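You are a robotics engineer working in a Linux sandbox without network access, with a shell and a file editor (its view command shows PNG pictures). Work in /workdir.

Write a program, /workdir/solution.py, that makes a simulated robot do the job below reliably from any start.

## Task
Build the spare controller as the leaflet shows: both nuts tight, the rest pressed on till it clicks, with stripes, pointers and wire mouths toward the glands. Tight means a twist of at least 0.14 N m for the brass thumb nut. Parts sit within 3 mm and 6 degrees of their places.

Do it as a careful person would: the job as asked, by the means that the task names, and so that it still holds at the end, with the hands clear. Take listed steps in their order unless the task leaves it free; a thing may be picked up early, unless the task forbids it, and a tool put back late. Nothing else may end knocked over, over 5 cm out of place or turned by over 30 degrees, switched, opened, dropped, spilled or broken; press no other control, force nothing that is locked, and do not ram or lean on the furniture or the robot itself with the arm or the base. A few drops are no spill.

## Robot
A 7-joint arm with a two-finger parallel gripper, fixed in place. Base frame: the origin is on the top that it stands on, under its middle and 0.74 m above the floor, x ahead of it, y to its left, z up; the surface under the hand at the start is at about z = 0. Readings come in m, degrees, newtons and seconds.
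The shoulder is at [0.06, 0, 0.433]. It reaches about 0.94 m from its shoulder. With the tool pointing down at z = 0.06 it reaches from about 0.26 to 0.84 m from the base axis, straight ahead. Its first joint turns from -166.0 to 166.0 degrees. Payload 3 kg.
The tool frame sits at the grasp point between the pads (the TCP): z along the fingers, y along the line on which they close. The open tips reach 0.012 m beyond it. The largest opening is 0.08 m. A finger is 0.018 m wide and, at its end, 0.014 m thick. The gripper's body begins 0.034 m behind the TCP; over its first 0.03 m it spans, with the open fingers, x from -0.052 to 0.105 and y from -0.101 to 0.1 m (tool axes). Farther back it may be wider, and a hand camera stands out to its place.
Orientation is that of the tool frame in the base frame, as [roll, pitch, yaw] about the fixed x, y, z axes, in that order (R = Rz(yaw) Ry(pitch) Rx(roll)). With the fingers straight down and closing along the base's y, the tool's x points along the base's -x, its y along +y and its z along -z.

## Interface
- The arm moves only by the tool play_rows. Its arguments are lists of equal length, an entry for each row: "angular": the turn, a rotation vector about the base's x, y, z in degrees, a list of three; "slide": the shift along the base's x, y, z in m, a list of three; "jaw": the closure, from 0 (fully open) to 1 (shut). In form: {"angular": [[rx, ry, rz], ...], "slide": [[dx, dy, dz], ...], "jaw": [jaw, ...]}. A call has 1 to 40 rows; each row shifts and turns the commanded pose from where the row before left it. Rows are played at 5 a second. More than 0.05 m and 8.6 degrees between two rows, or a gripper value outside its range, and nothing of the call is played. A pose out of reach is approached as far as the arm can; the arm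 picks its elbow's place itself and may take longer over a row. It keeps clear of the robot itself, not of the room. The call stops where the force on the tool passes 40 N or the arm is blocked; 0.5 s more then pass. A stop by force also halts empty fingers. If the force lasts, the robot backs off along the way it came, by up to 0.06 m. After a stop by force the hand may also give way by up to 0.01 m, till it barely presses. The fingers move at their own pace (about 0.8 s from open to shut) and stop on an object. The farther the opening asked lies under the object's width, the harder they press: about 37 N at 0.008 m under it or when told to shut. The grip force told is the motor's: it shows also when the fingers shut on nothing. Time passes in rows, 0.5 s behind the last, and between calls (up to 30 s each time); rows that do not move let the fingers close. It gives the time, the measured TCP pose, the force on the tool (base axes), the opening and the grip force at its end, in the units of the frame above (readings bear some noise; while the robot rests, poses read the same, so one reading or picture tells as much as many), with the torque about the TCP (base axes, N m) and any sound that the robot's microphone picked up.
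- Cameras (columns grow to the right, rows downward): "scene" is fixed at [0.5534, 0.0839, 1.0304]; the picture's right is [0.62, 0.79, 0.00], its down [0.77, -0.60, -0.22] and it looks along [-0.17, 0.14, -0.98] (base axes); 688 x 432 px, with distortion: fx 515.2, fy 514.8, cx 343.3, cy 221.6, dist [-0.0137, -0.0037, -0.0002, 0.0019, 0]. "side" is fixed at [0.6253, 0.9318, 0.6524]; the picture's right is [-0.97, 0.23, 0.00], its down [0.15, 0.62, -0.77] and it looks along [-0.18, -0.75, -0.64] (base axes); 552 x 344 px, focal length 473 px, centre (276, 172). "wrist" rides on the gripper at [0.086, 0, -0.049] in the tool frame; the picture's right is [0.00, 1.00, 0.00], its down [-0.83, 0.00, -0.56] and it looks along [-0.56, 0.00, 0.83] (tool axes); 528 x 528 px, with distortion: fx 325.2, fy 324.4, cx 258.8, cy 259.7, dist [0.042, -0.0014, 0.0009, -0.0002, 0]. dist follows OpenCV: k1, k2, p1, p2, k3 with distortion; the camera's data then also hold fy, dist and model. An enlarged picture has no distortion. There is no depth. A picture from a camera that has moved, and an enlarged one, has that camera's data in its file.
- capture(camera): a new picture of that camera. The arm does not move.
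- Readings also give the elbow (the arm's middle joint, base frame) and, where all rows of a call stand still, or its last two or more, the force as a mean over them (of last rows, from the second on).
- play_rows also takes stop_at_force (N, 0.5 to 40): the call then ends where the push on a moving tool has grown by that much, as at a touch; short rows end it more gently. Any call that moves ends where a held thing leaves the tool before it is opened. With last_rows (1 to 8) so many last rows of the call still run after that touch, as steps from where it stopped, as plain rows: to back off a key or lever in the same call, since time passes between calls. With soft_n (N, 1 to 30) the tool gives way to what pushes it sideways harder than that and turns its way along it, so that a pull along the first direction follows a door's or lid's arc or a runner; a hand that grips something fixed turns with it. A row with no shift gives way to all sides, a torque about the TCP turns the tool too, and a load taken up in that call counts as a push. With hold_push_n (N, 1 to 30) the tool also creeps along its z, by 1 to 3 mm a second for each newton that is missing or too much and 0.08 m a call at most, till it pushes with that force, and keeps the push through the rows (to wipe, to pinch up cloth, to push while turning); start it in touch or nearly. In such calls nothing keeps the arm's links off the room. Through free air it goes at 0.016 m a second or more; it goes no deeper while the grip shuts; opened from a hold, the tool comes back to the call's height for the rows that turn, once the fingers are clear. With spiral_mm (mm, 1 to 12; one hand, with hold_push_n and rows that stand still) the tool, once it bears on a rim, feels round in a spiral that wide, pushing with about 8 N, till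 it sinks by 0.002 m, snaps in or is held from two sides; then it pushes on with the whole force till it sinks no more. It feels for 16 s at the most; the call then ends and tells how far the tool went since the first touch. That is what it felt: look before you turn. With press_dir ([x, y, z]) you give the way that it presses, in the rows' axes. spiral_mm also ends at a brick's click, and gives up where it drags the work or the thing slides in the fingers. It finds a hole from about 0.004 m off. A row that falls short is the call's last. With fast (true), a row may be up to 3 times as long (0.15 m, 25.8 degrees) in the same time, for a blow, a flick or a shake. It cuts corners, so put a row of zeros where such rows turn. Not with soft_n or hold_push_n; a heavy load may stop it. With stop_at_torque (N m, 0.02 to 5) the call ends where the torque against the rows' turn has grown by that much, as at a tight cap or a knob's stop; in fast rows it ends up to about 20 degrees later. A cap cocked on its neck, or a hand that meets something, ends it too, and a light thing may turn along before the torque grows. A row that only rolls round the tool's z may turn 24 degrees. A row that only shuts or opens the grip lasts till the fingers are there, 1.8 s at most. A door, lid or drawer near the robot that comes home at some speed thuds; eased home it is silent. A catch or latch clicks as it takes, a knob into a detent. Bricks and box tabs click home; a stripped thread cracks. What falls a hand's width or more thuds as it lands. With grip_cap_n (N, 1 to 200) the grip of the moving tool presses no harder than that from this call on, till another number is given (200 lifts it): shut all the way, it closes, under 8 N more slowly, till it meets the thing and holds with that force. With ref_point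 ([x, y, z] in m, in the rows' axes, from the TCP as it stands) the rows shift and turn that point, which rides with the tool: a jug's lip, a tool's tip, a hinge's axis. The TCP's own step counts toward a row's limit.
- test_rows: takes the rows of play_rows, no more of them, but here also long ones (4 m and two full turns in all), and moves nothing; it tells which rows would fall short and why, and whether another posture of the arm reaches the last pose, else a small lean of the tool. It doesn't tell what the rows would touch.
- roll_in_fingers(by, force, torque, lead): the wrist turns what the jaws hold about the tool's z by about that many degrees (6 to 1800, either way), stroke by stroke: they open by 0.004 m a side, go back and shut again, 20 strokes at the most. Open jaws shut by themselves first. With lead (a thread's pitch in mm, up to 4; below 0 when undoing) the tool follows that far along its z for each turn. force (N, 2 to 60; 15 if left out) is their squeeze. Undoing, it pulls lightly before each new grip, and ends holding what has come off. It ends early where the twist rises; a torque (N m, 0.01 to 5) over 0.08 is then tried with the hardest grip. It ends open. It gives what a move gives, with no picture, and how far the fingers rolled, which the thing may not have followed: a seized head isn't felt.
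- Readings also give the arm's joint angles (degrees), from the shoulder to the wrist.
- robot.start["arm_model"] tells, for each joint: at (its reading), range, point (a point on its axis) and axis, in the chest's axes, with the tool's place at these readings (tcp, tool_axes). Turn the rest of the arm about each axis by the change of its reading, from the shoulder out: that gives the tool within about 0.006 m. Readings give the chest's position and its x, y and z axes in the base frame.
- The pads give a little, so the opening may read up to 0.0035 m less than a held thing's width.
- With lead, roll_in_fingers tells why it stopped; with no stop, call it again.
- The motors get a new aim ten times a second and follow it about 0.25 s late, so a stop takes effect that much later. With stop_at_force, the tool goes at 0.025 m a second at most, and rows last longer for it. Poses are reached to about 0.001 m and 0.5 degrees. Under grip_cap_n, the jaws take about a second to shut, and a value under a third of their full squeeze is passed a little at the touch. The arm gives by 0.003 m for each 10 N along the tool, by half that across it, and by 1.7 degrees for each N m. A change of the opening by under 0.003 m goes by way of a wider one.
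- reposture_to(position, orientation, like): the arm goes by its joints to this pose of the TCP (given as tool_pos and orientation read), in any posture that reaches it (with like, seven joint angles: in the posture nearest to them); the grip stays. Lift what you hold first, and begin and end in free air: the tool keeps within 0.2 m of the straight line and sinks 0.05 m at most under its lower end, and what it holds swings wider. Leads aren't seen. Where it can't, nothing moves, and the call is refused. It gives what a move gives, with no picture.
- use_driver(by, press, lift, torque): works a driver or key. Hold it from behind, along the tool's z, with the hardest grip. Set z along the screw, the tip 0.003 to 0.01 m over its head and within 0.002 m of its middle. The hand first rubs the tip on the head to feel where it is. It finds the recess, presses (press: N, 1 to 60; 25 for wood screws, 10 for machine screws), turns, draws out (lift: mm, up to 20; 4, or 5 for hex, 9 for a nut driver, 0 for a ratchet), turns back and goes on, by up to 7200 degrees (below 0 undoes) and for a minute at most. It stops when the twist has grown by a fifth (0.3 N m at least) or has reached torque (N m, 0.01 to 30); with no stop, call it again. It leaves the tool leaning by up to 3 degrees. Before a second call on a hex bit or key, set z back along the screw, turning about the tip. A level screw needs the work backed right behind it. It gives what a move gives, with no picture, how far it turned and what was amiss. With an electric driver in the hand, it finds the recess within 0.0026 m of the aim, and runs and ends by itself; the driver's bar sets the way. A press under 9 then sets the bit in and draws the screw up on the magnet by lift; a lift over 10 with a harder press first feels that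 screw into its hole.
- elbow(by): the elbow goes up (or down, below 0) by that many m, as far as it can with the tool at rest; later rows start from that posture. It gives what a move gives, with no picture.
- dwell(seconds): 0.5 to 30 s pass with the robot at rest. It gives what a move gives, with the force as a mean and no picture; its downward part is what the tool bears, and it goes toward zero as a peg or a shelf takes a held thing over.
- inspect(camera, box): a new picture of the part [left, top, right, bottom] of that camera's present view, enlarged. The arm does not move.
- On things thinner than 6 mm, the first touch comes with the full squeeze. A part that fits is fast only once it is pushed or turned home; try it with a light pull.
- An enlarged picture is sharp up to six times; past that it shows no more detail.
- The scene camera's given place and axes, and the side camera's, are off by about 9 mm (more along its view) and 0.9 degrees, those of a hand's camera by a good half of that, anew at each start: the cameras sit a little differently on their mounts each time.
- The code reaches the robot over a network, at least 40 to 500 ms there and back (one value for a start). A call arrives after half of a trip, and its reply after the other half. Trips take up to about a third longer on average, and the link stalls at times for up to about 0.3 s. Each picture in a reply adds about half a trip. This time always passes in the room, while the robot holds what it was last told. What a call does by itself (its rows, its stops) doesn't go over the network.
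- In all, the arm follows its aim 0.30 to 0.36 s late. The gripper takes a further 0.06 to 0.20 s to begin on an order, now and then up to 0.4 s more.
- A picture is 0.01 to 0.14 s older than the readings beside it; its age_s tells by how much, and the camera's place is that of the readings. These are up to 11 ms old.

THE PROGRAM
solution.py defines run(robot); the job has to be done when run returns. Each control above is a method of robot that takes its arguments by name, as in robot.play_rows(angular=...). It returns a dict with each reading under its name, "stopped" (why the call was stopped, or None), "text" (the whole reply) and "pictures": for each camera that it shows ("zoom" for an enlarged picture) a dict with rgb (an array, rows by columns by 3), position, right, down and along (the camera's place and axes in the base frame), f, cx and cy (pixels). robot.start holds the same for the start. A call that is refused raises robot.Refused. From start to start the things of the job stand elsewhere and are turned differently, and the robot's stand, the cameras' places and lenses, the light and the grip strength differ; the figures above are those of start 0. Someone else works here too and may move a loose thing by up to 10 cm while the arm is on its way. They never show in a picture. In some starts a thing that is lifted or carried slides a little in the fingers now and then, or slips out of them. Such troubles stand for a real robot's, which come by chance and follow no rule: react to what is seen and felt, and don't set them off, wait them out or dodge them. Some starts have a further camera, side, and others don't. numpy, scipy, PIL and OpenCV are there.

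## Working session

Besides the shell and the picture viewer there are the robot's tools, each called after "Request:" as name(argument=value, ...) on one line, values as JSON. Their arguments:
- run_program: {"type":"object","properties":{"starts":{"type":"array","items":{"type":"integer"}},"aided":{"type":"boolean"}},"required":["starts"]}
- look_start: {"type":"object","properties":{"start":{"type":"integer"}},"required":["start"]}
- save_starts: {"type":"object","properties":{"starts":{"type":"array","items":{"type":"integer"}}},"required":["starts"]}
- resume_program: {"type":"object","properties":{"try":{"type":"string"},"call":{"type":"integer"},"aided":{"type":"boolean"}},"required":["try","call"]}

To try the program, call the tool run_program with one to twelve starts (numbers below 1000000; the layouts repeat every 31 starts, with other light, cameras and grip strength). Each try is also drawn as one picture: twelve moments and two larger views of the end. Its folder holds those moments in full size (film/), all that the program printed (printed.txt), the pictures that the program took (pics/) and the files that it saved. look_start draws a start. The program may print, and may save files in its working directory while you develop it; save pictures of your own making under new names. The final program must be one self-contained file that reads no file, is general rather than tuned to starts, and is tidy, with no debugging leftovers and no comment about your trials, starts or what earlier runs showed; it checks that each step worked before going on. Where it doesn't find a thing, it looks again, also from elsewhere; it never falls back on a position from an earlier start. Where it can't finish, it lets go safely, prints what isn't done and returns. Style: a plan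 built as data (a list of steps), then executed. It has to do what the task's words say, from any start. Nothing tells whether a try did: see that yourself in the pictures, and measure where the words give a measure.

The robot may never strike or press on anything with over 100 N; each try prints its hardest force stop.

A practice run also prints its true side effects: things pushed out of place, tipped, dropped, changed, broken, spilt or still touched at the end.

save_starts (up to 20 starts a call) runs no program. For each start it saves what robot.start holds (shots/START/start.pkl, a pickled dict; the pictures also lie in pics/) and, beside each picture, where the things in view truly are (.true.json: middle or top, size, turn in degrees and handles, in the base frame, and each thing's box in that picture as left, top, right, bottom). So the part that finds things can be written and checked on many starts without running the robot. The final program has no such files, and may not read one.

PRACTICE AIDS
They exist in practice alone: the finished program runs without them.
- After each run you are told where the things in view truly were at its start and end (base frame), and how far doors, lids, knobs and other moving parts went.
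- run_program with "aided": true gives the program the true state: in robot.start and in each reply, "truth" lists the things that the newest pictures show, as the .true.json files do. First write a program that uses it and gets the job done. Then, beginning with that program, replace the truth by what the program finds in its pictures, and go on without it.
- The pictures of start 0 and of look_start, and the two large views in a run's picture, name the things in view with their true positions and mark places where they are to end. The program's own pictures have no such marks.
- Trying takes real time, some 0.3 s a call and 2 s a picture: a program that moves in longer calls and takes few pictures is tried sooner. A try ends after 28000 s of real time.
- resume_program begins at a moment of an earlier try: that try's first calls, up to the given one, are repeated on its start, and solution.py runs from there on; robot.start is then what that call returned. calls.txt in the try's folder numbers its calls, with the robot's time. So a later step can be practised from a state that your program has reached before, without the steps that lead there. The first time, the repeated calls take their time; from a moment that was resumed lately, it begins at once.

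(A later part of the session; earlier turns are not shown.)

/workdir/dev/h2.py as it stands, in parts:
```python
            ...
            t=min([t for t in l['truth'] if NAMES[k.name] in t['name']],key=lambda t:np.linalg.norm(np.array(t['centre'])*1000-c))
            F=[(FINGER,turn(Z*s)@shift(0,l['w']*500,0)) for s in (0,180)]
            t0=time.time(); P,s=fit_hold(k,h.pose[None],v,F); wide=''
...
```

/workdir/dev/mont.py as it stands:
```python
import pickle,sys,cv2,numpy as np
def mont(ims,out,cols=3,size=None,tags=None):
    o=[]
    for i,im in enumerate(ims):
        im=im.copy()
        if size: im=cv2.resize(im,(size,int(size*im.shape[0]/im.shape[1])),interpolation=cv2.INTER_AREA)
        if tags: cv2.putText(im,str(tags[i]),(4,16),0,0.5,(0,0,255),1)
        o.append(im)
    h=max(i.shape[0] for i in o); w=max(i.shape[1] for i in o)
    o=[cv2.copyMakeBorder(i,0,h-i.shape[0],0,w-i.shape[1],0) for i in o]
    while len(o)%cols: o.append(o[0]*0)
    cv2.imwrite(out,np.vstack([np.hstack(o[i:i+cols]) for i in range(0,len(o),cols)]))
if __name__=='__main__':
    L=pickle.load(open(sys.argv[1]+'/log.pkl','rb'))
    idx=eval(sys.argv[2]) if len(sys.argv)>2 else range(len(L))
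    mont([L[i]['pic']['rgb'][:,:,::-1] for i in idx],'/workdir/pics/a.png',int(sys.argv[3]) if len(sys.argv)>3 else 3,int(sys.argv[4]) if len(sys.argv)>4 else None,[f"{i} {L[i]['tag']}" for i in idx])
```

```bash
cd /workdir; sed -n 1,137p runs/024_start0/full.txt | cut -c1-150 | awk 'NR%1==0' | head -140
```

```text
>> STEP find the things
1 5 survey/go 18  [ 82.1 419.6 394.1] F[-0.4, 0.0, 0.3] w80.0 mean force: [-0.39, 0.05, 0.36]
3 8 survey/go 9  [252.3 346.5 394.4] F[-0.6, -0.1, -0.3] w80.0 mean force: [0.63, -0.35, 0.07]
5 11 survey/go 9  [374.6 208.8 394.3] F[0.4, -0.3, -0.1] w80.0 mean force: [0.05, -0.44, 0.13]
7 14 survey/go 9  [427.6  30.5 393.3] F[-0.4, 0.7, -0.9] w80.0 mean force: [0.03, -0.09, 0.03]
9 21 survey/go 32  [423.1 -69.7 394.2] F[0.5, 0.1, -0.3] w80.0 mean force: [-0.06, -0.15, -0.17]
11 24 survey/go 9  [ 352.9 -241.7  393.2] F[-0.8, -0.4, -0.4] w80.0 mean force: [-0.11, -0.15, -0.04]
13 27 survey/go 9  [ 218.1 -368.3  394.1] F[0.0, -0.1, -0.1] w80.0 mean force: [-0.22, 0.16, 0.21]
14 28 survey/go elbow {'by': 0.3} [ 218.3 -368.3  394. ] F[0.4, 1.6, 0.2] w80.0 out of reach, approached as far as the arm can: row 1
16 31 survey/go 9  [  42.5 -426.4  392.4] F[0.2, 0.1, 0.6] w80.0 mean force: [-0.37, -0.1, -0.33]
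17 32 survey/go elbow {'by': 0.3} [  42.5 -426.4  392.4] F[-0.5, -0.7, -0.2] w80.0 out of reach, approached as far as the arm can: row 1
>> flat case 0.09 
19 46 go 17  [281.2 -88.4 364.5] F[-0.9, 0.0, -0.1] w80.0 mean force: [0.25, 1.05, -0.31]
21 50 go 13  [282.6  19.4 364.2] F[-1.4, -0.9, -0.2] w80.0 mean force: [0.04, 0.2, 0.15]
23 53 go 8  [307.5 131.7 353.6] F[-0.3, -0.3, 0.4] w80.0 mean force: [0.01, 0.4, 0.11]
25 56 go 8  [454.3  77.7 364.7] F[-0.4, -0.1, 0.3] w80.0 mean force: [0.57, -0.49, -0.06]
27 58 go 7  [517.1 180.1 357. ] F[0.1, 0.7, -0.6] w80.0 mean force: [0.5, 0.28, -0.06]
29 62 go 14  [634.8 339.4 364.2] F[-0.3, 0.3, 1.0] w80.0 mean force: [-0.11, -0.24, 0.45]
31 66 go 9  [677.2 388.1 364.7] F[0.0, -0.3, -0.3] w80.0 mean force: [-0.03, 0.03, 0.23]
33 71 go 19  [644.4 508.9 364.6] F[-0.6, -0.9, -0.7] w80.0 mean force: [0.13, -0.07, 0.18]
35 77 go 12  [605.3 264.9 240.5] F[-0.6, 0.3, -0.7] w80.0 mean force: [-0.18, -0.09, -0.21]
37 82 go 19  [458.4 172.4 204.9] F[0.0, 0.0, 0.1] w80.0 mean force: [-0.11, -0.16, -0.32]
39 87 go 19  [587.5 137.4 205. ] F[-0.6, -0.6, 0.5] w80.0 mean force: [-0.22, -0.22, -0.08]
41 92 go 19  [673.4 296.7 160.7] F[-0.1, 0.0, 0.0] w80.0 mean force: [-0.07, 0.2, 0.13]
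42 93 go elbow {'by': 0.3} [673.6 297.1 161. ] F[0.0, -0.2, -0.1] w80.0 out of reach, approached as far as the arm can: row 1
>> calibrate 0.168 [-5.4  1.7  9.4  0.4 -0.5 -0.8] -135.0
>> flat circuit board 0.36 err [-0.8 -0.4 -0. ] yaw 0 tilt 0/0
>> flat long holder 0.33 err [-0.8 -0.2  0. ] yaw -0 tilt 0/0
>> flat short holder 0.33 err [-0.7 -0.4  0. ] yaw -0 tilt 0/0
44 119 study/go 12  [403.2 196.9 175.8] F[-0.5, -0.3, -0.1] w80.0 mean force: [-0.2, -0.49, 0.05]
46 125 study/go 28  [443.5  55.8 182. ] F[0.9, -0.1, -0.4] w80.0 mean force: [-0.04, 0.16, -0.3]
48 130 study/go 14  [302.7 204.5 166.6] F[0.7, 0.1, -0.2] w80.0 mean force: [-0.34, 0.02, -0.08]
>> study black [352.  96.   4.] ('capacitor', 'err [-0.3  0.   0.1] yaw -0 tilt 90/90', np.float64(1.77))
50 140 study/go 28  [ 469.8 -114.3  190.1] F[-0.2, -0.4, -0.9] w80.0 mean force: [0.45, 0.15, -0.54]
52 143 study/go 9  [ 339.6 -247.6  191.5] F[0.6, -0.2, 1.3] w80.0 mean force: [-0.15, 0.0, -0.1]
54 150 study/go 30  [ 416.5 -217.2  171. ] F[0.3, 0.1, -0.5] w80.0 mean force: [0.17, 0.2, 0.13]
>> study black [ 379. -156.   13.] ('capacitor', 'err [-0.4  0.4  0.1] yaw 1 tilt 90/90', np.float64(1.57))
56 158 study/go 15  [470.7 154.  171.2] F[-0.5, 0.7, -0.1] w80.0 mean force: [-0.24, 0.62, -0.25]
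58 162 study/go 14  [402.2 299.7 184.7] F[-0.1, -0.2, -0.2] w80.0 mean force: [-0.2, 0.04, 0.06]
59 163 study/go elbow {'by': 0.3} [402.4 299.7 184.7] F[0.7, 0.2, -0.4] w80.0 out of reach, approached as far as the arm can: row 1
61 170 study/go 30  [328.7 245.6 190.2] F[-0.2, -0.5, -0.4] w80.0 mean force: [0.01, -0.18, 0.02]
>> study orange [409. 189.  13.] ('relay', 'err [-0.4 -0.5  0.1] yaw 0 tilt 90/90', np.float64(2.05))
63 176 study/go 9  [398.1 166.3 168.1] F[1.0, 0.0, -0.4] w80.0 mean force: [-0.01, -0.43, -0.08]
65 180 study/go 10  [245.  303.9 181.2] F[-0.8, -0.7, 0.5] w80.0 mean force: [-0.34, 0.05, 0.24]
67 184 study/go 19  [375.9 257.2 181.4] F[-0.5, 0.0, 0.2] w80.0 mean force: [-0.07, 0.01, 0.05]
>> study yellow [286. 216.   4.] ('fuse', 'err [-1.   0.3  0.7] yaw 0 tilt 90/89', np.float64(2.01))
69 191 study/go 14  [543.2 -44.3 198.5] F[0.2, -0.7, -0.3] w80.0 mean force: [-0.15, -0.08, 0.22]
71 194 study/go 9  [ 414.8 -178.9  200.2] F[-0.1, 1.6, -0.4] w80.0 mean force: [-0.29, -0.34, -0.08]
73 200 study/go 24  [ 455.9 -157.2  179.5] F[-0.3, 0.0, -0.7] w80.0 mean force: [0.07, -0.06, 0.17]
>> study green [454. -87.  22.] ('4-way plug', 'err [-0.5 -0.4  0.2] yaw 0 tilt 0/0', np.float64(2.09))
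75 211 study/go 17  [613.  177.1 179.9] F[-0.5, 0.0, -0.2] w80.0 mean force: [0.04, 0.35, -0.31]
77 215 study/go 14  [489.7 291.7 200.5] F[-0.5, 0.5, -0.7] w80.0 mean force: [-0.03, 0.12, 0.22]
79 221 study/go 25  [451.9 157.9 192.1] F[0.3, 0.7, -0.6] w80.0 mean force: [-0.01, -0.1, -0.06]
80 222 study/go elbow {'by': 0.3} [451.9 157.9 192. ] F[0.8, -0.3, 0.3] w80.0 out of reach, approached as far as the arm can: row 1
>> study green [550. 210.  22.] ('3-way plug', 'err [-0.7 -0.5  0.3] yaw 0 tilt 0/0', np.float64(2.02))
82 235 study/go 24  [244.  173.4 184.5] F[0.0, -0.3, -0.3] w80.0 mean force: [-0.3, 0.07, 0.03]
83 236 study/go elbow {'by': 0.3} [244.  173.5 184.5] F[0.8, -0.3, 0.1] w80.0 out of reach, approached as far as the arm can: row 1
85 239 study/go 8  [300.6 162.6 184. ] F[-0.2, -0.5, -0.4] w80.0 mean force: [0.08, 0.0, -0.26]
86 240 study/go elbow {'by': 0.3} [300.5 162.6 184. ] F[-0.3, -0.6, 0.8] w80.0 out of reach, approached as far as the arm can: row 1
88 248 study/go 30  [261.7 182.9 176.2] F[-0.4, 0.4, 0.2] w80.0 mean force: [-0.09, 0.25, -0.21]
89 249 study/go elbow {'by': 0.3} [261.7 182.9 176.3] F[-0.4, 0.8, 0.1] w80.0 out of reach, approached as far as the arm can: row 1
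>> study green [250.  63.  13.] ('2-way plug', 'err [-0.7 -0.7  0.1] yaw 0 tilt 0/0', np.float64(2.02))
91 257 study/go 14  [589.6 199.8 161.5] F[-0.2, 0.7, 0.1] w80.0 mean force: [0.25, 0.07, -0.16]
93 260 study/go 8  [741.1 210.  180.6] F[0.4, 0.3, -0.2] w80.0 mean force: [0.12, 0.15, 0.0]
95 266 study/go 24  [619.  105.  161.3] F[0.1, -0.2, 0.4] w80.0 mean force: [0.03, 0.23, 0.02]
>> study black [652. 168.   4.] ('knob', 'err [-0.9  0.2  0.1] yaw 1 tilt 0/0', np.float64(1.83))
97 273 study/go 9  [480.6 251.6 181.2] F[0.3, -0.3, 0.2] w80.0 mean force: [-0.48, 0.22, 0.0]
98 275 study/go elbow {'by': 0.3} [480.7 251.6 181.3] F[-0.8, -0.1, 0.1] w80.0 out of reach, approached as far as the arm can: row 1
100 278 study/go 9  [429.8 431.  179.2] F[-0.8, 0.4, -0.1] w80.0 mean force: [-0.14, 0.08, 0.14]
102 282 study/go 15  [540.6 322.9 166.8] F[0.3, 0.8, 0.3] w80.0 mean force: [0.23, 0.2, 0.04]
>> study black [421. 333.   4.] ('knob', 'err [-1.   0.   0.4] yaw -0 tilt 0/0', np.float64(1.16))
104 288 study/go 8  [671.  337.4 169.9] F[-0.1, -0.4, 0.4] w80.0 mean force: [0.43, -0.01, 0.06]
106 292 study/go 14  [657.7 176.8 184.8] F[-0.3, 0.3, 0.3] w80.0 mean force: [-0.33, -0.01, 0.31]
108 297 study/go 20  [809.5 286.3 191.3] F[-0.4, 0.7, -0.3] w80.0 mean force: [-0.11, -0.23, 0.08]
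>> study brass [709. 276.  13.] ('thumb nut', 'err [-0.5 -0.2 -0.3] yaw 0 tilt 0/0', np.float64(1.69))
110 304 study/go 16  [507.9 251.3 169.5] F[0.6, 0.5, -0.5] w80.0 mean force: [-0.28, -0.03, -0.19]
111 306 study/go elbow {'by': 0.3} [508.  251.3 169.4] F[0.6, -0.2, 0.1] w80.0 out of reach, approached as far as the arm can: row 1
113 310 study/go 14  [347.1 294.2 189.7] F[0.3, 1.2, 0.6] w80.0 mean force: [-0.13, -0.23, -0.04]
115 316 study/go 25  [438.9 396.7 184.3] F[0.3, -0.4, 0.1] w80.0 mean force: [0.01, -0.11, 0.27]
116 318 study/go elbow {'by': 0.3} [438.7 396.5 184.5] F[-0.3, 0.0, -1.5] w80.0 out of reach, approached as far as the arm can: row 1
>> study brass [445. 285.  13.] ('thumb nut', 'err [-0.2 -0.9 -0.4] yaw 0 tilt 0/0', np.float64(1.64))
>> STEP board onto the studs
>> grasp 3-way plug [553. 210.  24.] 0.0 lean -0 w 24 bite 8.8 spare 6.0 swivel False
118 328 pick/go 23  [554.4 210.7  82.8] F[0.7, -0.8, -0.4] w80.0 mean force: [0.09, -0.12, 0.05]
119 329 pick 1 {'grip_cap_n': 200} [554.4 210.7  82.6] F[0.4, -0.5, 0.0] w36.2 mean force: [-0.04, 0.25, 0.06]
>> confirm 3-way plug True [ 0.2  0.1 -0.  -0.   0.   0.1] 0.55 1.88 err [-0.5 -0.4  0.3] yaw 0 tilt 0/0
121 332 pick/come_down 9 {'stop_at_force': 5} [553.8 211.2  51.1] F[-0.9, 0.2, -0.6] w36.2 
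>> settled [ 0.29  0.63 -1.2   0.11 -0.09 -0.26]
122 336 pick 17 {'stop_at_force': 4} [554.2 210.5  21. ] F[0.0, 0.2, -0.7] w36.2 
123 337 pick 1 {'grip_cap_n': 200} [554.2 210.5  21. ] F[-0.9, -0.5, -0.5] w23.2 mean force: [-0.09, 0.1, 0.02]
124 338 pick 3  [554.1 210.2  33.2] F[-0.4, 0.3, -0.6] w23.2 
125 340 pick 4  [552.9 209.1  80. ] F[0.7, 0.2, 0.9] w23.2 
126 341  1 {'grip_cap_n': 200} [553.1 209.1  80. ] F[-0.2, 0.6, -0.2] w23.2 mean force: [-0.43, 0.1, -0.19]
127 346 set_down/go 13  [332.2 421.9  73. ] F[0.3, -0.4, 0.1] w23.2 mean force: [-0.13, -0.14, 0.14]
128 347 set_down/go elbow {'by': 0.3} [332.2 421.9  73. ] F[0.2, -0.4, 0.0] w23.2 out of reach, approached as far as the arm can: row 1
129 351 set_down 14 {'stop_at_force': 4} [333.  422.7  19.5] F[-0.5, -0.4, 0.8] w23.2 
130 353 set_down 15 {'stop_at_force': 2.5} [333.2 422.7  12.8] F[-0.7, -0.3, 0.0] w23.2 stopped in row 10: the force on the tool changed by as much as
131 355 set_down/let_go 1 {'grip_cap_n': 200} [333.4 422.7  12.7] F[-0.2, 0.5, -0.1] w33.1 mean force: [0.11, -0.2, 0.27]
132 357 set_down/let_go 6  [333.  422.5  35.6] F[-1.1, 0.5, -0.8] w33.1 
133 358 set_down/let_go 3  [333.5 422.5  72.9] F[0.1, -0.3, 0.2] w33.1 
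134 360 restudy/study/go 6  [333.9 423.3 153.9] F[0.0, 0.6, 0.0] w33.1 
135 363 restudy/study/go 8  [234.9 432.2 192.5] F[-0.2, 0.0, 0.3] w33.1 mean force: [-0.35, -0.07, 0.22]
137 366 restudy/study/go 13  [374.  515.2 193.6] F[0.7, 0.9, 0.2] w33.1 mean force: [0.22, 0.31, -0.06]
139 369 restudy/study/go 8  [370.3 362.  172.8] F[-0.7, 0.6, 0.0] w33.1 mean force: [0.29, -0.29, 0.21]
>> study green [333. 423.  16.] ('3-way plug', 'err [-0.2 -0.3  0.3] yaw -0 tilt 0/0', np.float64(1.96))
141 377 study_flat/go 10  [603.  360.1 185.7] F[0.2, 0.1, -0.8] w33.1 mean force: [0.52, 0.09, 0.03]
143 380 study_flat/go 13  [489.  467.4 217.7] F[0.6, 0.2, 0.1] w33.1 mean force: [-0.36, 0.13, -0.05]
145 387 study_flat/go 26  [453.4 330.7 204.9] F[-0.1, -0.2, 1.4] w33.1 mean force: [-0.05, -0.08, -0.04]
>> flat circuit board 0.52 err [-0.7 -0.1  0. ] yaw 0 tilt 0/0
>> grasp circuit board [530. 401.  13.] 0.0 lean -0 w 18 bite 8.8 spare 6.0 swivel False
147 393 pick/go 13  [530.9 400.5  84.5] F[-0.4, 0.2, -0.1] w33.1 mean force: [0.13, -0.16, -0.12]
148 395 pick 1 {'grip_cap_n': 200} [531.  400.3  85. ] F[0.0, -0.5, 0.7] w29.9 mean force: [0.08, 0.2, 0.04]
>> confirm circuit board True [ 0.  -0.3  0.  -0.   0.   0. ] 0.49 2.15 err [-0.7 -0.4  0. ] yaw 0 tilt 0/0
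150 398 pick/come_down 9 {'stop_at_force': 5} [531.3 400.4  57.2] F[0.5, 0.6, -0.3] w29.9 
>> settled [ 0.41  0.62  0.7   0.02 -0.36  0.34]
151 402 pick 16 {'stop_at_force': 4} [531.4 399.4  26.5] F[-0.4, 0.5, 0.8] w29.9 
152 403 pick 1 {'grip_cap_n': 200} [531.5 399.3  26.6] F[0.2, 0.0, -1.4] w17.7 mean force: [0.12, -0.01, 0.23]
153 405 pick 3  [530.9 399.8  37.2] F[-0.5, -0.6, -0.5] w17.7 
154 406 pick 5  [529.8 399.4  85.5] F[0.6, 0.5, -0.8] w17.7 
155 407  1 {'grip_cap_n': 200} [530.  399.5  85.7] F[-0.4, 0.2, -0.9] w17.7 mean force: [-0.14, 0.12, -1.41]
156 410 go 9  [548.6 214.7 102.4] F[-0.4, 0.1, -2.2] w17.3 mean force: [-0.03, -0.28, -1.22]
>> hold circuit board moved [ 0.1 -0.4 -0.5 -0.2  0.3  0.2] 0.41 err [ 0.1 -1.1  0.3] yaw -0 tilt 0/0
158 414 enter/come_down 12 {'stop_at_force': 5} [548.3 214.5  59.7] F[1.1, -0.5, -1.4] w17.3 
>> settled [ 0.39 -0.65  0.1   0.03 -0.12  0.13]
159 419 enter 20 {'stop_at_force': 4} [548.8 214.2  42.6] F[-0.8, -0.3, 1.7] w17.5 stopped in row 20: the force on the tool changed by as much as was 
>> enter circuit board True [ 0.9 -1.   0.5  0.1 -0.   0.1]
160 421 let_go 1 {'grip_cap_n': 200} [548.9 214.3  42.5] F[0.2, 0.0, -0.6] w27.7 mean force: [-0.04, -0.11, 0.06]
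161 423 let_go 6  [548.1 214.9  67.1] F[-1.1, -0.8, 0.1] w27.7 
162 424 let_go 3  [548.1 214.8 102.9] F[-0.3, 0.3, 0.1] w27.7 
163 426 sits/go 4  [549.7 212.8 155.8] F[-0.2, -0.1, 0.5] w27.7 
164 428 sits/go 6  [616.6 185.1 216.8] F[0.6, -0.3, -0.5] w27.7 mean force: [0.06, 0.01, 0.02]
166 433 sits/go 20  [533.7 306.7 206.1] F[-1.0, -0.4, -0.9] w27.7 mean force: [0.04, -0.05, 0.06]
167 434 sits/go elbow {'by': 0.3} [533.8 306.8 205.7] F[0.3, 0.3, -0.1] w27.7 out of reach, approached as far as the arm can: row 1
169 440 sits/go 24  [601.8 294.7 180.6] F[-0.6, 0.5, -0.8] w27.7 
170 446 sits/go 24  [651.1 277.5 153.3] F[-0.4, 0.0, 0.9] w27.7 mean force: [0.37, -0.02, -0.11]
172 449 sits/go 8  [605.1 142.5 207.1] F[-0.5, 0.0, 1.0] w27.7 mean force: [-0.1, -0.24, 0.05]
>> sits circuit board True [ 0.5 -0.1 -0.1 -0.1  0.   0.3] 0.44 2.18 err [-1.1 -0.7 -0.1] yaw 0 tilt 0/0 
```

```bash
cd /workdir; for r in 0 32 33 34; do echo == $r; grep -A2 -E "^[0-9]+ [0-9]+ swivel [0-9]+ \{'stop" runs/024_start$r/full.txt | grep -v '^--' | grep -v -E "swivel [0-9]+  " | sed -e "s/{'stop_at_force': 10}//" | cut -c1-150; done; cat dev/tools.py | head -60
```

```text
== 0
274 1110 swivel 29  [446.1 170.3  60.3] F[0.0, 1.2, 0.3] w21.4 
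>> hold capacitor moved [ 0.9  0.1  0.   0.   1.5 -0. ] 0.15 err [-2.4 -2.4 -1.5] yaw -3 tilt 2/23
413 1425 swivel 21  [447.8 172.3  55.7] F[-0.3, -0.3, 1.4] w24.0 
>> hold relay moved [  3.   -0.3   3.3  -0.1 -13.   -0. ] 0.55 err [-0.1 -0.5  0.7] yaw 0 tilt 13/12
448 1526 swivel 21  [449.7 175.   57.9] F[0.2, 0.3, 0.3] w28.7 
>> hold fuse moved [ 0.7 -0.3  2.2  0.  -6.9 -0. ] 0.52 err [ 0.1 -0.7  0.3] yaw -0 tilt 7/7
479 1602 swivel 21  [500.  111.4  46.5] F[-0.3, 0.4, -0.3] w16.2 
>> hold 2-way plug moved [  1.3  -0.1   0.6   0.1 -12.4  -0. ] 0.34 err [ 0.9  1.1 -0.5] yaw 1 tilt 13/11
== 32
281 1217 swivel 20  [444.6 170.7  58.5] F[0.8, 0.3, -0.9] w21.4 
>> hold capacitor moved [ 1.4 -0.1 -0.3 -0.  -1.2 -4.8] 0.11 err [-7.2 -7.9 -9.1] yaw -45 tilt 1/90
584 1958 swivel 29  [448.6 173.2  48.8] F[-0.6, -0.8, -0.9] w24.0 
>> hold relay moved [  4.5   0.    1.6  -0.  -14.6   0. ] 0.5 err [-0.4 -0.3  1.1] yaw -0 tilt 14/13
615 2053 swivel 21  [450.6 176.1  57.4] F[-0.7, -0.9, 0.2] w29.1 
>> hold fuse moved [  1.    0.    1.4   0.2 -10.    0. ] 0.41 err [-0.9 -0.1  1.2] yaw -0 tilt 10/9
== 33
482 1662 swivel 28  [311.  324.3  54.9] F[0.5, 0.0, -0.4] w21.3 
>> hold capacitor moved [ 1.4  0.3  1.2  0.4 -9.5  4.6] 0.18 err [2.5 0.5 1.5] yaw -19 tilt 9/5
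792 2414 swivel 28  [336.9 217.   47.9] F[0.1, 0.6, -1.4] w24.2 
>> hold relay moved [  6.5   0.6  -0.2   0.1 -19.8   0.1] 0.61 err [-0.3 -0.1  0.6] yaw -0 tilt 20/18
978 2870 swivel 20  [311.5 325.5  53.9] F[0.3, 0.4, -0.2] w15.9 
>> hold 2-way plug moved [ 0.6  0.8  2.4 -0.2 -1.8  0.3] 0.37 err [-0.5  0.1  0.2] yaw -0 tilt 2/3
1157 3316 swivel 20  [512.9 325.4  45.7] F[1.2, 0.9, 0.3] w23.5 
>> hold 3-way plug moved [-0.5  0.  -0.1 -0.2  7.   0.2] 0.22 err [ 4.3 -0.2 -3.4] yaw -0 tilt 7/90
== 34
419 1049 swivel 20  [481.5 270.3  56.9] F[-0.2, 0.1, 0.7] w28.8 
>> hold fuse moved [ 1.7  0.1  2.5 -0.3 -5.2  0.1] 0.54 err [ 0.4 -0.9  0.1] yaw -0 tilt 5/4
import sys,glob,pickle,os
sys.path.insert(0,'/workdir/dev')
from mont import mont
def use(g,*pats):
    for f in sorted(glob.glob('/workdir/src/*.py')):
        if not pats or os.path.basename(f)[:2] in pats: exec(compile(open(f).read(),f,'exec'),g)
use(globals(),'01','02','03')
np.set_printoptions(precision=2,suppress=True,linewidth=200)
def load(r): return pickle.load(open(glob.glob(f'/workdir/runs/{r}*/log.pkl')[0],'rb'))
def draw(view,items,zoom=1,crop=None):
    im=cv2.resize(view.rgb[:,:,::-1],None,fx=zoom,fy=zoom,interpolation=cv2.INTER_CUBIC).copy()
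    for shape,pose in items:
        p,s,a,_=shape.edges_seen(apply(inverse(pose),view.eye))
        for u in (view.project(apply(pose,p))+.5)*zoom-.5:
            if abs(u).max()<5000: cv2.circle(im,tuple(int(round(x*8)) for x in u),4,(255,0,255),-1,cv2.LINE_AA,3)
    if crop:
        shape,pose=items[0]; c=(view.project(apply(pose,shape.middle))*zoom).astype(int); r=int(shape.radius*crop*view.scale(pose[:3,3])*zoom)
        im=cv2.getRectSubPix(im,(2*r,2*r),(float(c[0]),float(c[1])))
    return im
def measure(make,par,free,groups,reaches=(3,2,1.5,1,.7,.5),spacing=1.0,mount=None):
    """groups: list of [pose, views, spread]; fits the named dims"""
    par=dict(par); free=list(free); p0=np.array([par[k] for k in free],float); n=len(free); guess=[g[0] for g in groups]
    for reach in reaches:
        sh=Shape(make(par),spacing); D=[]; E0=ENDS(sh.solids); P=sh.edges.points; dv=E0[:,1]-E0[:,0]
        t=np.clip(np.einsum('nej,ej->ne',P[:,None]-E0[:,0],dv)/(dv**2).sum(1),0,1); eo=np.linalg.norm(E0[:,0]+t[...,None]*dv-P[:,None],axis=2).argmin(1); pw=t[np.arange(len(P)),eo]
        for k in free:
            d=(ENDS(make({**par,k:par[k]+.01}))-E0)[eo]/.01
            D.append(d[:,0]+(d[:,1]-d[:,0])*pw[:,None])
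        D=np.array(D).reshape(n,-1,3); S=[[EdgeSearch(v,sh,g[0],reach) for v in g[1]] for g in groups]; dp=np.zeros(n); cur=np.array([par[k] for k in free],float)
        from scipy.spatial import cKDTree
        tree=cKDTree(P)
        for ss in S:
            for s in ss: s.seen=tree.query(s.points)[1] if len(s.points) else np.zeros(0,int)
        nv=sum(len(s) for s in S); off=np.zeros((nv,3))
        for width in reach*np.array([.8,.6,.45,.35,.3]):
            m=n+6*len(groups)+3*nv; N=np.zeros((m,m)); b=np.zeros(m); N[:n,:n]=np.eye(n)/4; b[:n]=(p0-cur-dp)/4; W=[]; vi=0
            for gi,g in enumerate(groups):
                sl=slice(n+6*gi,n+6*gi+6); pr=np.diag(np.array(g[2],float)**-2); N[sl,sl]+=pr; b[sl]+=pr@twist_between(g[0],guess[gi])
                for s in S[gi]:
                    w=apply(g[0],s.points+np.einsum('k,knj->nj',dp,D[:,s.seen]))+off[vi]; mi,we=s.match(w,width)
                    J=np.zeros((len(w),m)); J[:,:n]=np.einsum('knj,nj->nk',D[:,s.seen]@g[0][:3,:3].T,s.across); J[:,sl]=s.slopes(w,g[0][:3,3])
                    o=n+6*len(groups)+3*vi; J[:,o:o+3]=s.across; k=len(w)*.02/width**2+1; N[o:o+3,o:o+3]+=np.eye(3)*k; b[o:o+3]-=off[vi]*k; vi+=1
                    N+=J.T*we@J/width**2; b+=J.T@(we*mi)/width**2; W.append(we)
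            x=np.linalg.solve(N,b); dp+=x[:n]; off+=x[n+6*len(groups):].reshape(-1,3)
            for gi,g in enumerate(groups): g[0]=nudged(g[0],x[n+6*gi:n+6*gi+6])
        for k,d in zip(free,dp): par[k]+=d
    sd=np.sqrt(np.diag(np.linalg.inv(N)))[:n]
    print(' '.join(f"{k}={par[k]:.2f}"+('?' if s>.1 else '') for k,s in zip(free,sd)),'support',np.concatenate(W).mean().round(2))
    for g in groups: print('   pose',g[0][:3,3],Rotation.from_matrix(g[0][:3,:3]).as_euler('xyz',degrees=True))
    return par
def calib(shape,pose,views,mount,reaches=(4,3,2,1.5,1,.7,.5),spread=(20,20,1e-3,1e-3,1e-3,10)):
    guess=pose
    for reach in reaches:
        for v in views: v.pose=v.tool@mount
        S=[EdgeSearch(v,shape,pose,reach) for v in views]
        for width in reach*np.array([.8,.6,.45,.35,.3]):
            N=np.diag(np.r_[spread,[10]*3,[2]*3].astype(float)**-2); b=N@np.r_[twist_between(pose,guess),twist_between(mount,NOM)]; W=[]
            for s in S:
                v=s.view; now=v.tool@mount; w=apply(v.pose@inverse(now)@pose,s.points); mi,we=s.match(w,width)
                J=np.c_[s.slopes(w,pose[:3,3]),-s.slopes(w,v.eye)@np.kron(np.eye(2),v.tool[:3,:3])]
```

```bash
cd /workdir/dev; export OMP_NUM_THREADS=1; sed -i "s/l\['w'\]\*500/h.width\/2/" h2.py; K=capacitor python3 h2.py 024_start0 024_start32 024_start33 024_start34
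```

```text
== 024_start0
276 capacitor 0.43 err [-1.1 -1.2  0.3] tilt 23/23 yaw -7 wide stripe 10 con 0.22 yaw 3 2.6s
280 capacitor 0.42 err [-0.3 -0.7  0.2] tilt 25/25 yaw -4 wide stripe 2 con 0.26 yaw -2 2.4s
== 024_start32
283 capacitor 0.36 err [-0.8 -0.8  1.1] tilt 90/90 yaw -0 wide stripe 2 con 0.34 yaw -0 2.7s
286 capacitor 0.36 err [-1.3 -0.3  1.3] tilt 90/90 yaw 1 wide stripe 2 con 0.31 yaw 1 2.5s
== 024_start33
484 capacitor 0.41 err [-0.3  0.5  1.4] tilt 5/5 yaw -14 wide stripe 16 con 0.09 yaw 2 2.7s
488 capacitor 0.31 err [0.3 1.3 1. ] tilt 5/5 yaw -20  stripe 20 con 0.24 yaw 0 0.2s
491 capacitor 0.33 err [-0.1  1.4  0.1] tilt 1/1 yaw -22  stripe 22 con 0.24 yaw 0 0.3s
497 capacitor 0.35 err [0.4 2.  0.7] tilt 2/2 yaw -23  stripe 22 con 0.28 yaw -1 0.3s
== 024_start34
```

View /tmp/p.png

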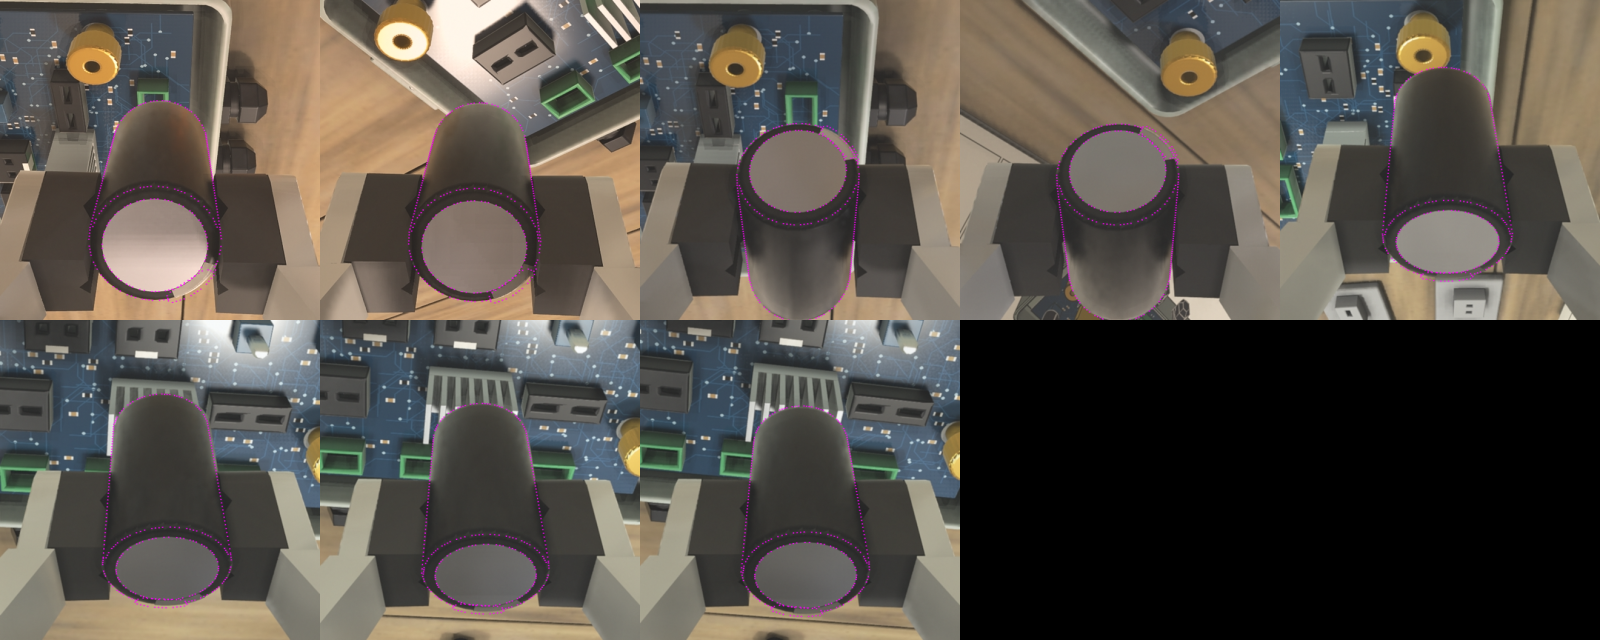

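```bash
cd /workdir/dev; export OMP_NUM_THREADS=1; python3 h2.py 024_start0 024_start32 024_start33 024_start34 | grep -v capacitor
```

```text
== 024_start0
157 circuit board 0.41 err [-0.5 -0.8  0.1] tilt 0/0 yaw -0   0.5s
184 thumb nut 0.38 err [-0.3 -0.4  0.1] tilt 1/0 yaw -29   0.1s
214 thumb nut 0.47 err [-1.1 -1.   1. ] tilt 0/0 yaw 35   0.2s
415 relay 0.56 err [-0.6 -0.3  0.4] tilt 13/12 yaw -180   0.3s
418 relay 0.54 err [-0.4  0.1  0.6] tilt 0/2 yaw -179   0.2s
450 fuse 0.52 err [-0.5 -0.5  0.2] tilt 7/7 yaw 180   0.2s
453 fuse 0.54 err [-0.8  0.2  0.9] tilt 1/0 yaw -180   0.2s
481 2-way plug 0.38 err [-0.3  0.   0.1] tilt 14/11 yaw 1   0.2s
484 2-way plug 0.36 err [-1.6 -0.1 -0.5] tilt 1/1 yaw 0   0.1s
509 3-way plug 0.44 err [-0.1 -0.2 -0.5] tilt 1/1 yaw -1   0.1s
559 4-way plug 0.46 err [-0.9 -0.1  0.2] tilt 0/0 yaw 0   0.2s
562 4-way plug 0.46 err [-0.5 -1.2 -0.2] tilt 0/0 yaw 0   0.1s
585 knob 0.35 err [-0.6 -0.6  0.3] tilt 1/0 yaw -1   0.2s
756 knob 0.39 err [-0.  -1.2  0.6] tilt 1/0 yaw -1   0.1s
== 024_start32
161 circuit board 0.34 err [-0.8 -0.1  1.2] tilt 0/0 yaw -0   0.3s
208 thumb nut 0.34 err [-0.6  0.1  1.5] tilt 1/0 yaw 108   0.2s
241 thumb nut 0.32 err [0.1 0.7 0.7] tilt 1/0 yaw 139   0.2s
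586 relay 0.5 err [-0.3  0.1  0.9] tilt 14/13 yaw 180   0.3s
589 relay 0.57 err [-0.4 -0.5  1.2] tilt 0/1 yaw 180   0.1s
617 fuse 0.41 err [-0.6 -0.1  1.1] tilt 10/9 yaw 180   0.2s
620 fuse 0.41 err [0.1 0.3 0.5] tilt 1/1 yaw 180   0.2s
644 2-way plug 0.37 err [-0.3  1.4 -0.3] tilt 2/1 yaw -1   0.2s
667 3-way plug 0.39 err [0.1 0.6 0.9] tilt 0/1 yaw -1   0.2s
693 4-way plug 0.41 err [-0.1  0.5  0.6] tilt 1/1 yaw 0   0.2s
718 knob 0.31 err [0.1 0.  1. ] tilt 1/0 yaw -0   0.3s
742 knob 0.39 err [-1.1 -0.9  1.7] tilt 1/0 yaw -1   0.3s
== 024_start33
163 circuit board 0.39 err [-0.1  0.4  0.3] tilt 0/0 yaw 0   0.4s
194 thumb nut 0.45 err [0.7 0.2 1.6] tilt 1/0 yaw 165   0.2s
196 thumb nut 0.39 err [0.  0.6 0.9] tilt 0/0 yaw 165   0.2s
230 thumb nut 0.44 err [-1.   1.   1.3] tilt 0/0 yaw -70   0.2s
794 relay 0.61 err [0.5 0.8 0.6] tilt 20/18 yaw -0   0.2s
797 relay 0.58 err [0.4 0.  0.9] tilt 0/1 yaw -0   0.1s
980 2-way plug 0.35 err [-0.1 -0.   0.5] tilt 5/3 yaw -0   0.1s
983 2-way plug 0.38 err [0.6 1.1 0.2] tilt 3/1 yaw -0   0.1s
1100 2-way plug 0.32 err [0.3 2.1 0.7] tilt 1/1 yaw -0   0.1s
1126 3-way plug 0.41 err [0.8 0.5 0.4] tilt 92/90 yaw -0   0.1s
1127 3-way plug 0.41 err [0.7 0.4 0. ] tilt 87/90 yaw -0   0.2s
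1153 3-way plug 0.46 err [ 0.2  0.4 -0. ] tilt 88/90 yaw 0   0.2s
1159 3-way plug 0.4 err [ 0.5  1.  -0.6] tilt 87/90 yaw -0 wide  2.2s
1163 3-way plug 0.45 err [ 0.4 -0.1  0. ] tilt 93/96 yaw -0 wide  2.4s
1166 3-way plug 0.4 err [0.4 0.5 0.2] tilt 75/77 yaw -0 wide  2.3s
1400 4-way plug 0.44 err [0.4 0.9 0.5] tilt 1/1 yaw -0   0.2s
1507 4-way plug 0.35 err [0.3 0.4 0.8] tilt 1/2 yaw -0   0.2s
1533 knob 0.35 err [0.2 0.1 1. ] tilt 0/0 yaw -1   0.2s
1535 knob 0.32 err [0.1 0.2 1.1] tilt 0/1 yaw 5   0.2s
1537 knob 0.38 err [-0.1 -0.1  1.3] tilt 1/1 yaw -2   0.2s
1565 knob 0.3 err [0.3 1.4 1.3] tilt 2/0 yaw -2 wide  2.5s
== 024_start34
421 fuse 0.52 err [ 0.3 -0.3 -0.1] tilt 5/4 yaw -0   0.3s
424 fuse 0.55 err [ 0.1 -0.6 -0.2] tilt 0/1 yaw -0   0.2s
457 fuse 0.3 err [-0.5  1.2 -1.3] tilt 2/2 yaw -0 wide  1.6s
```

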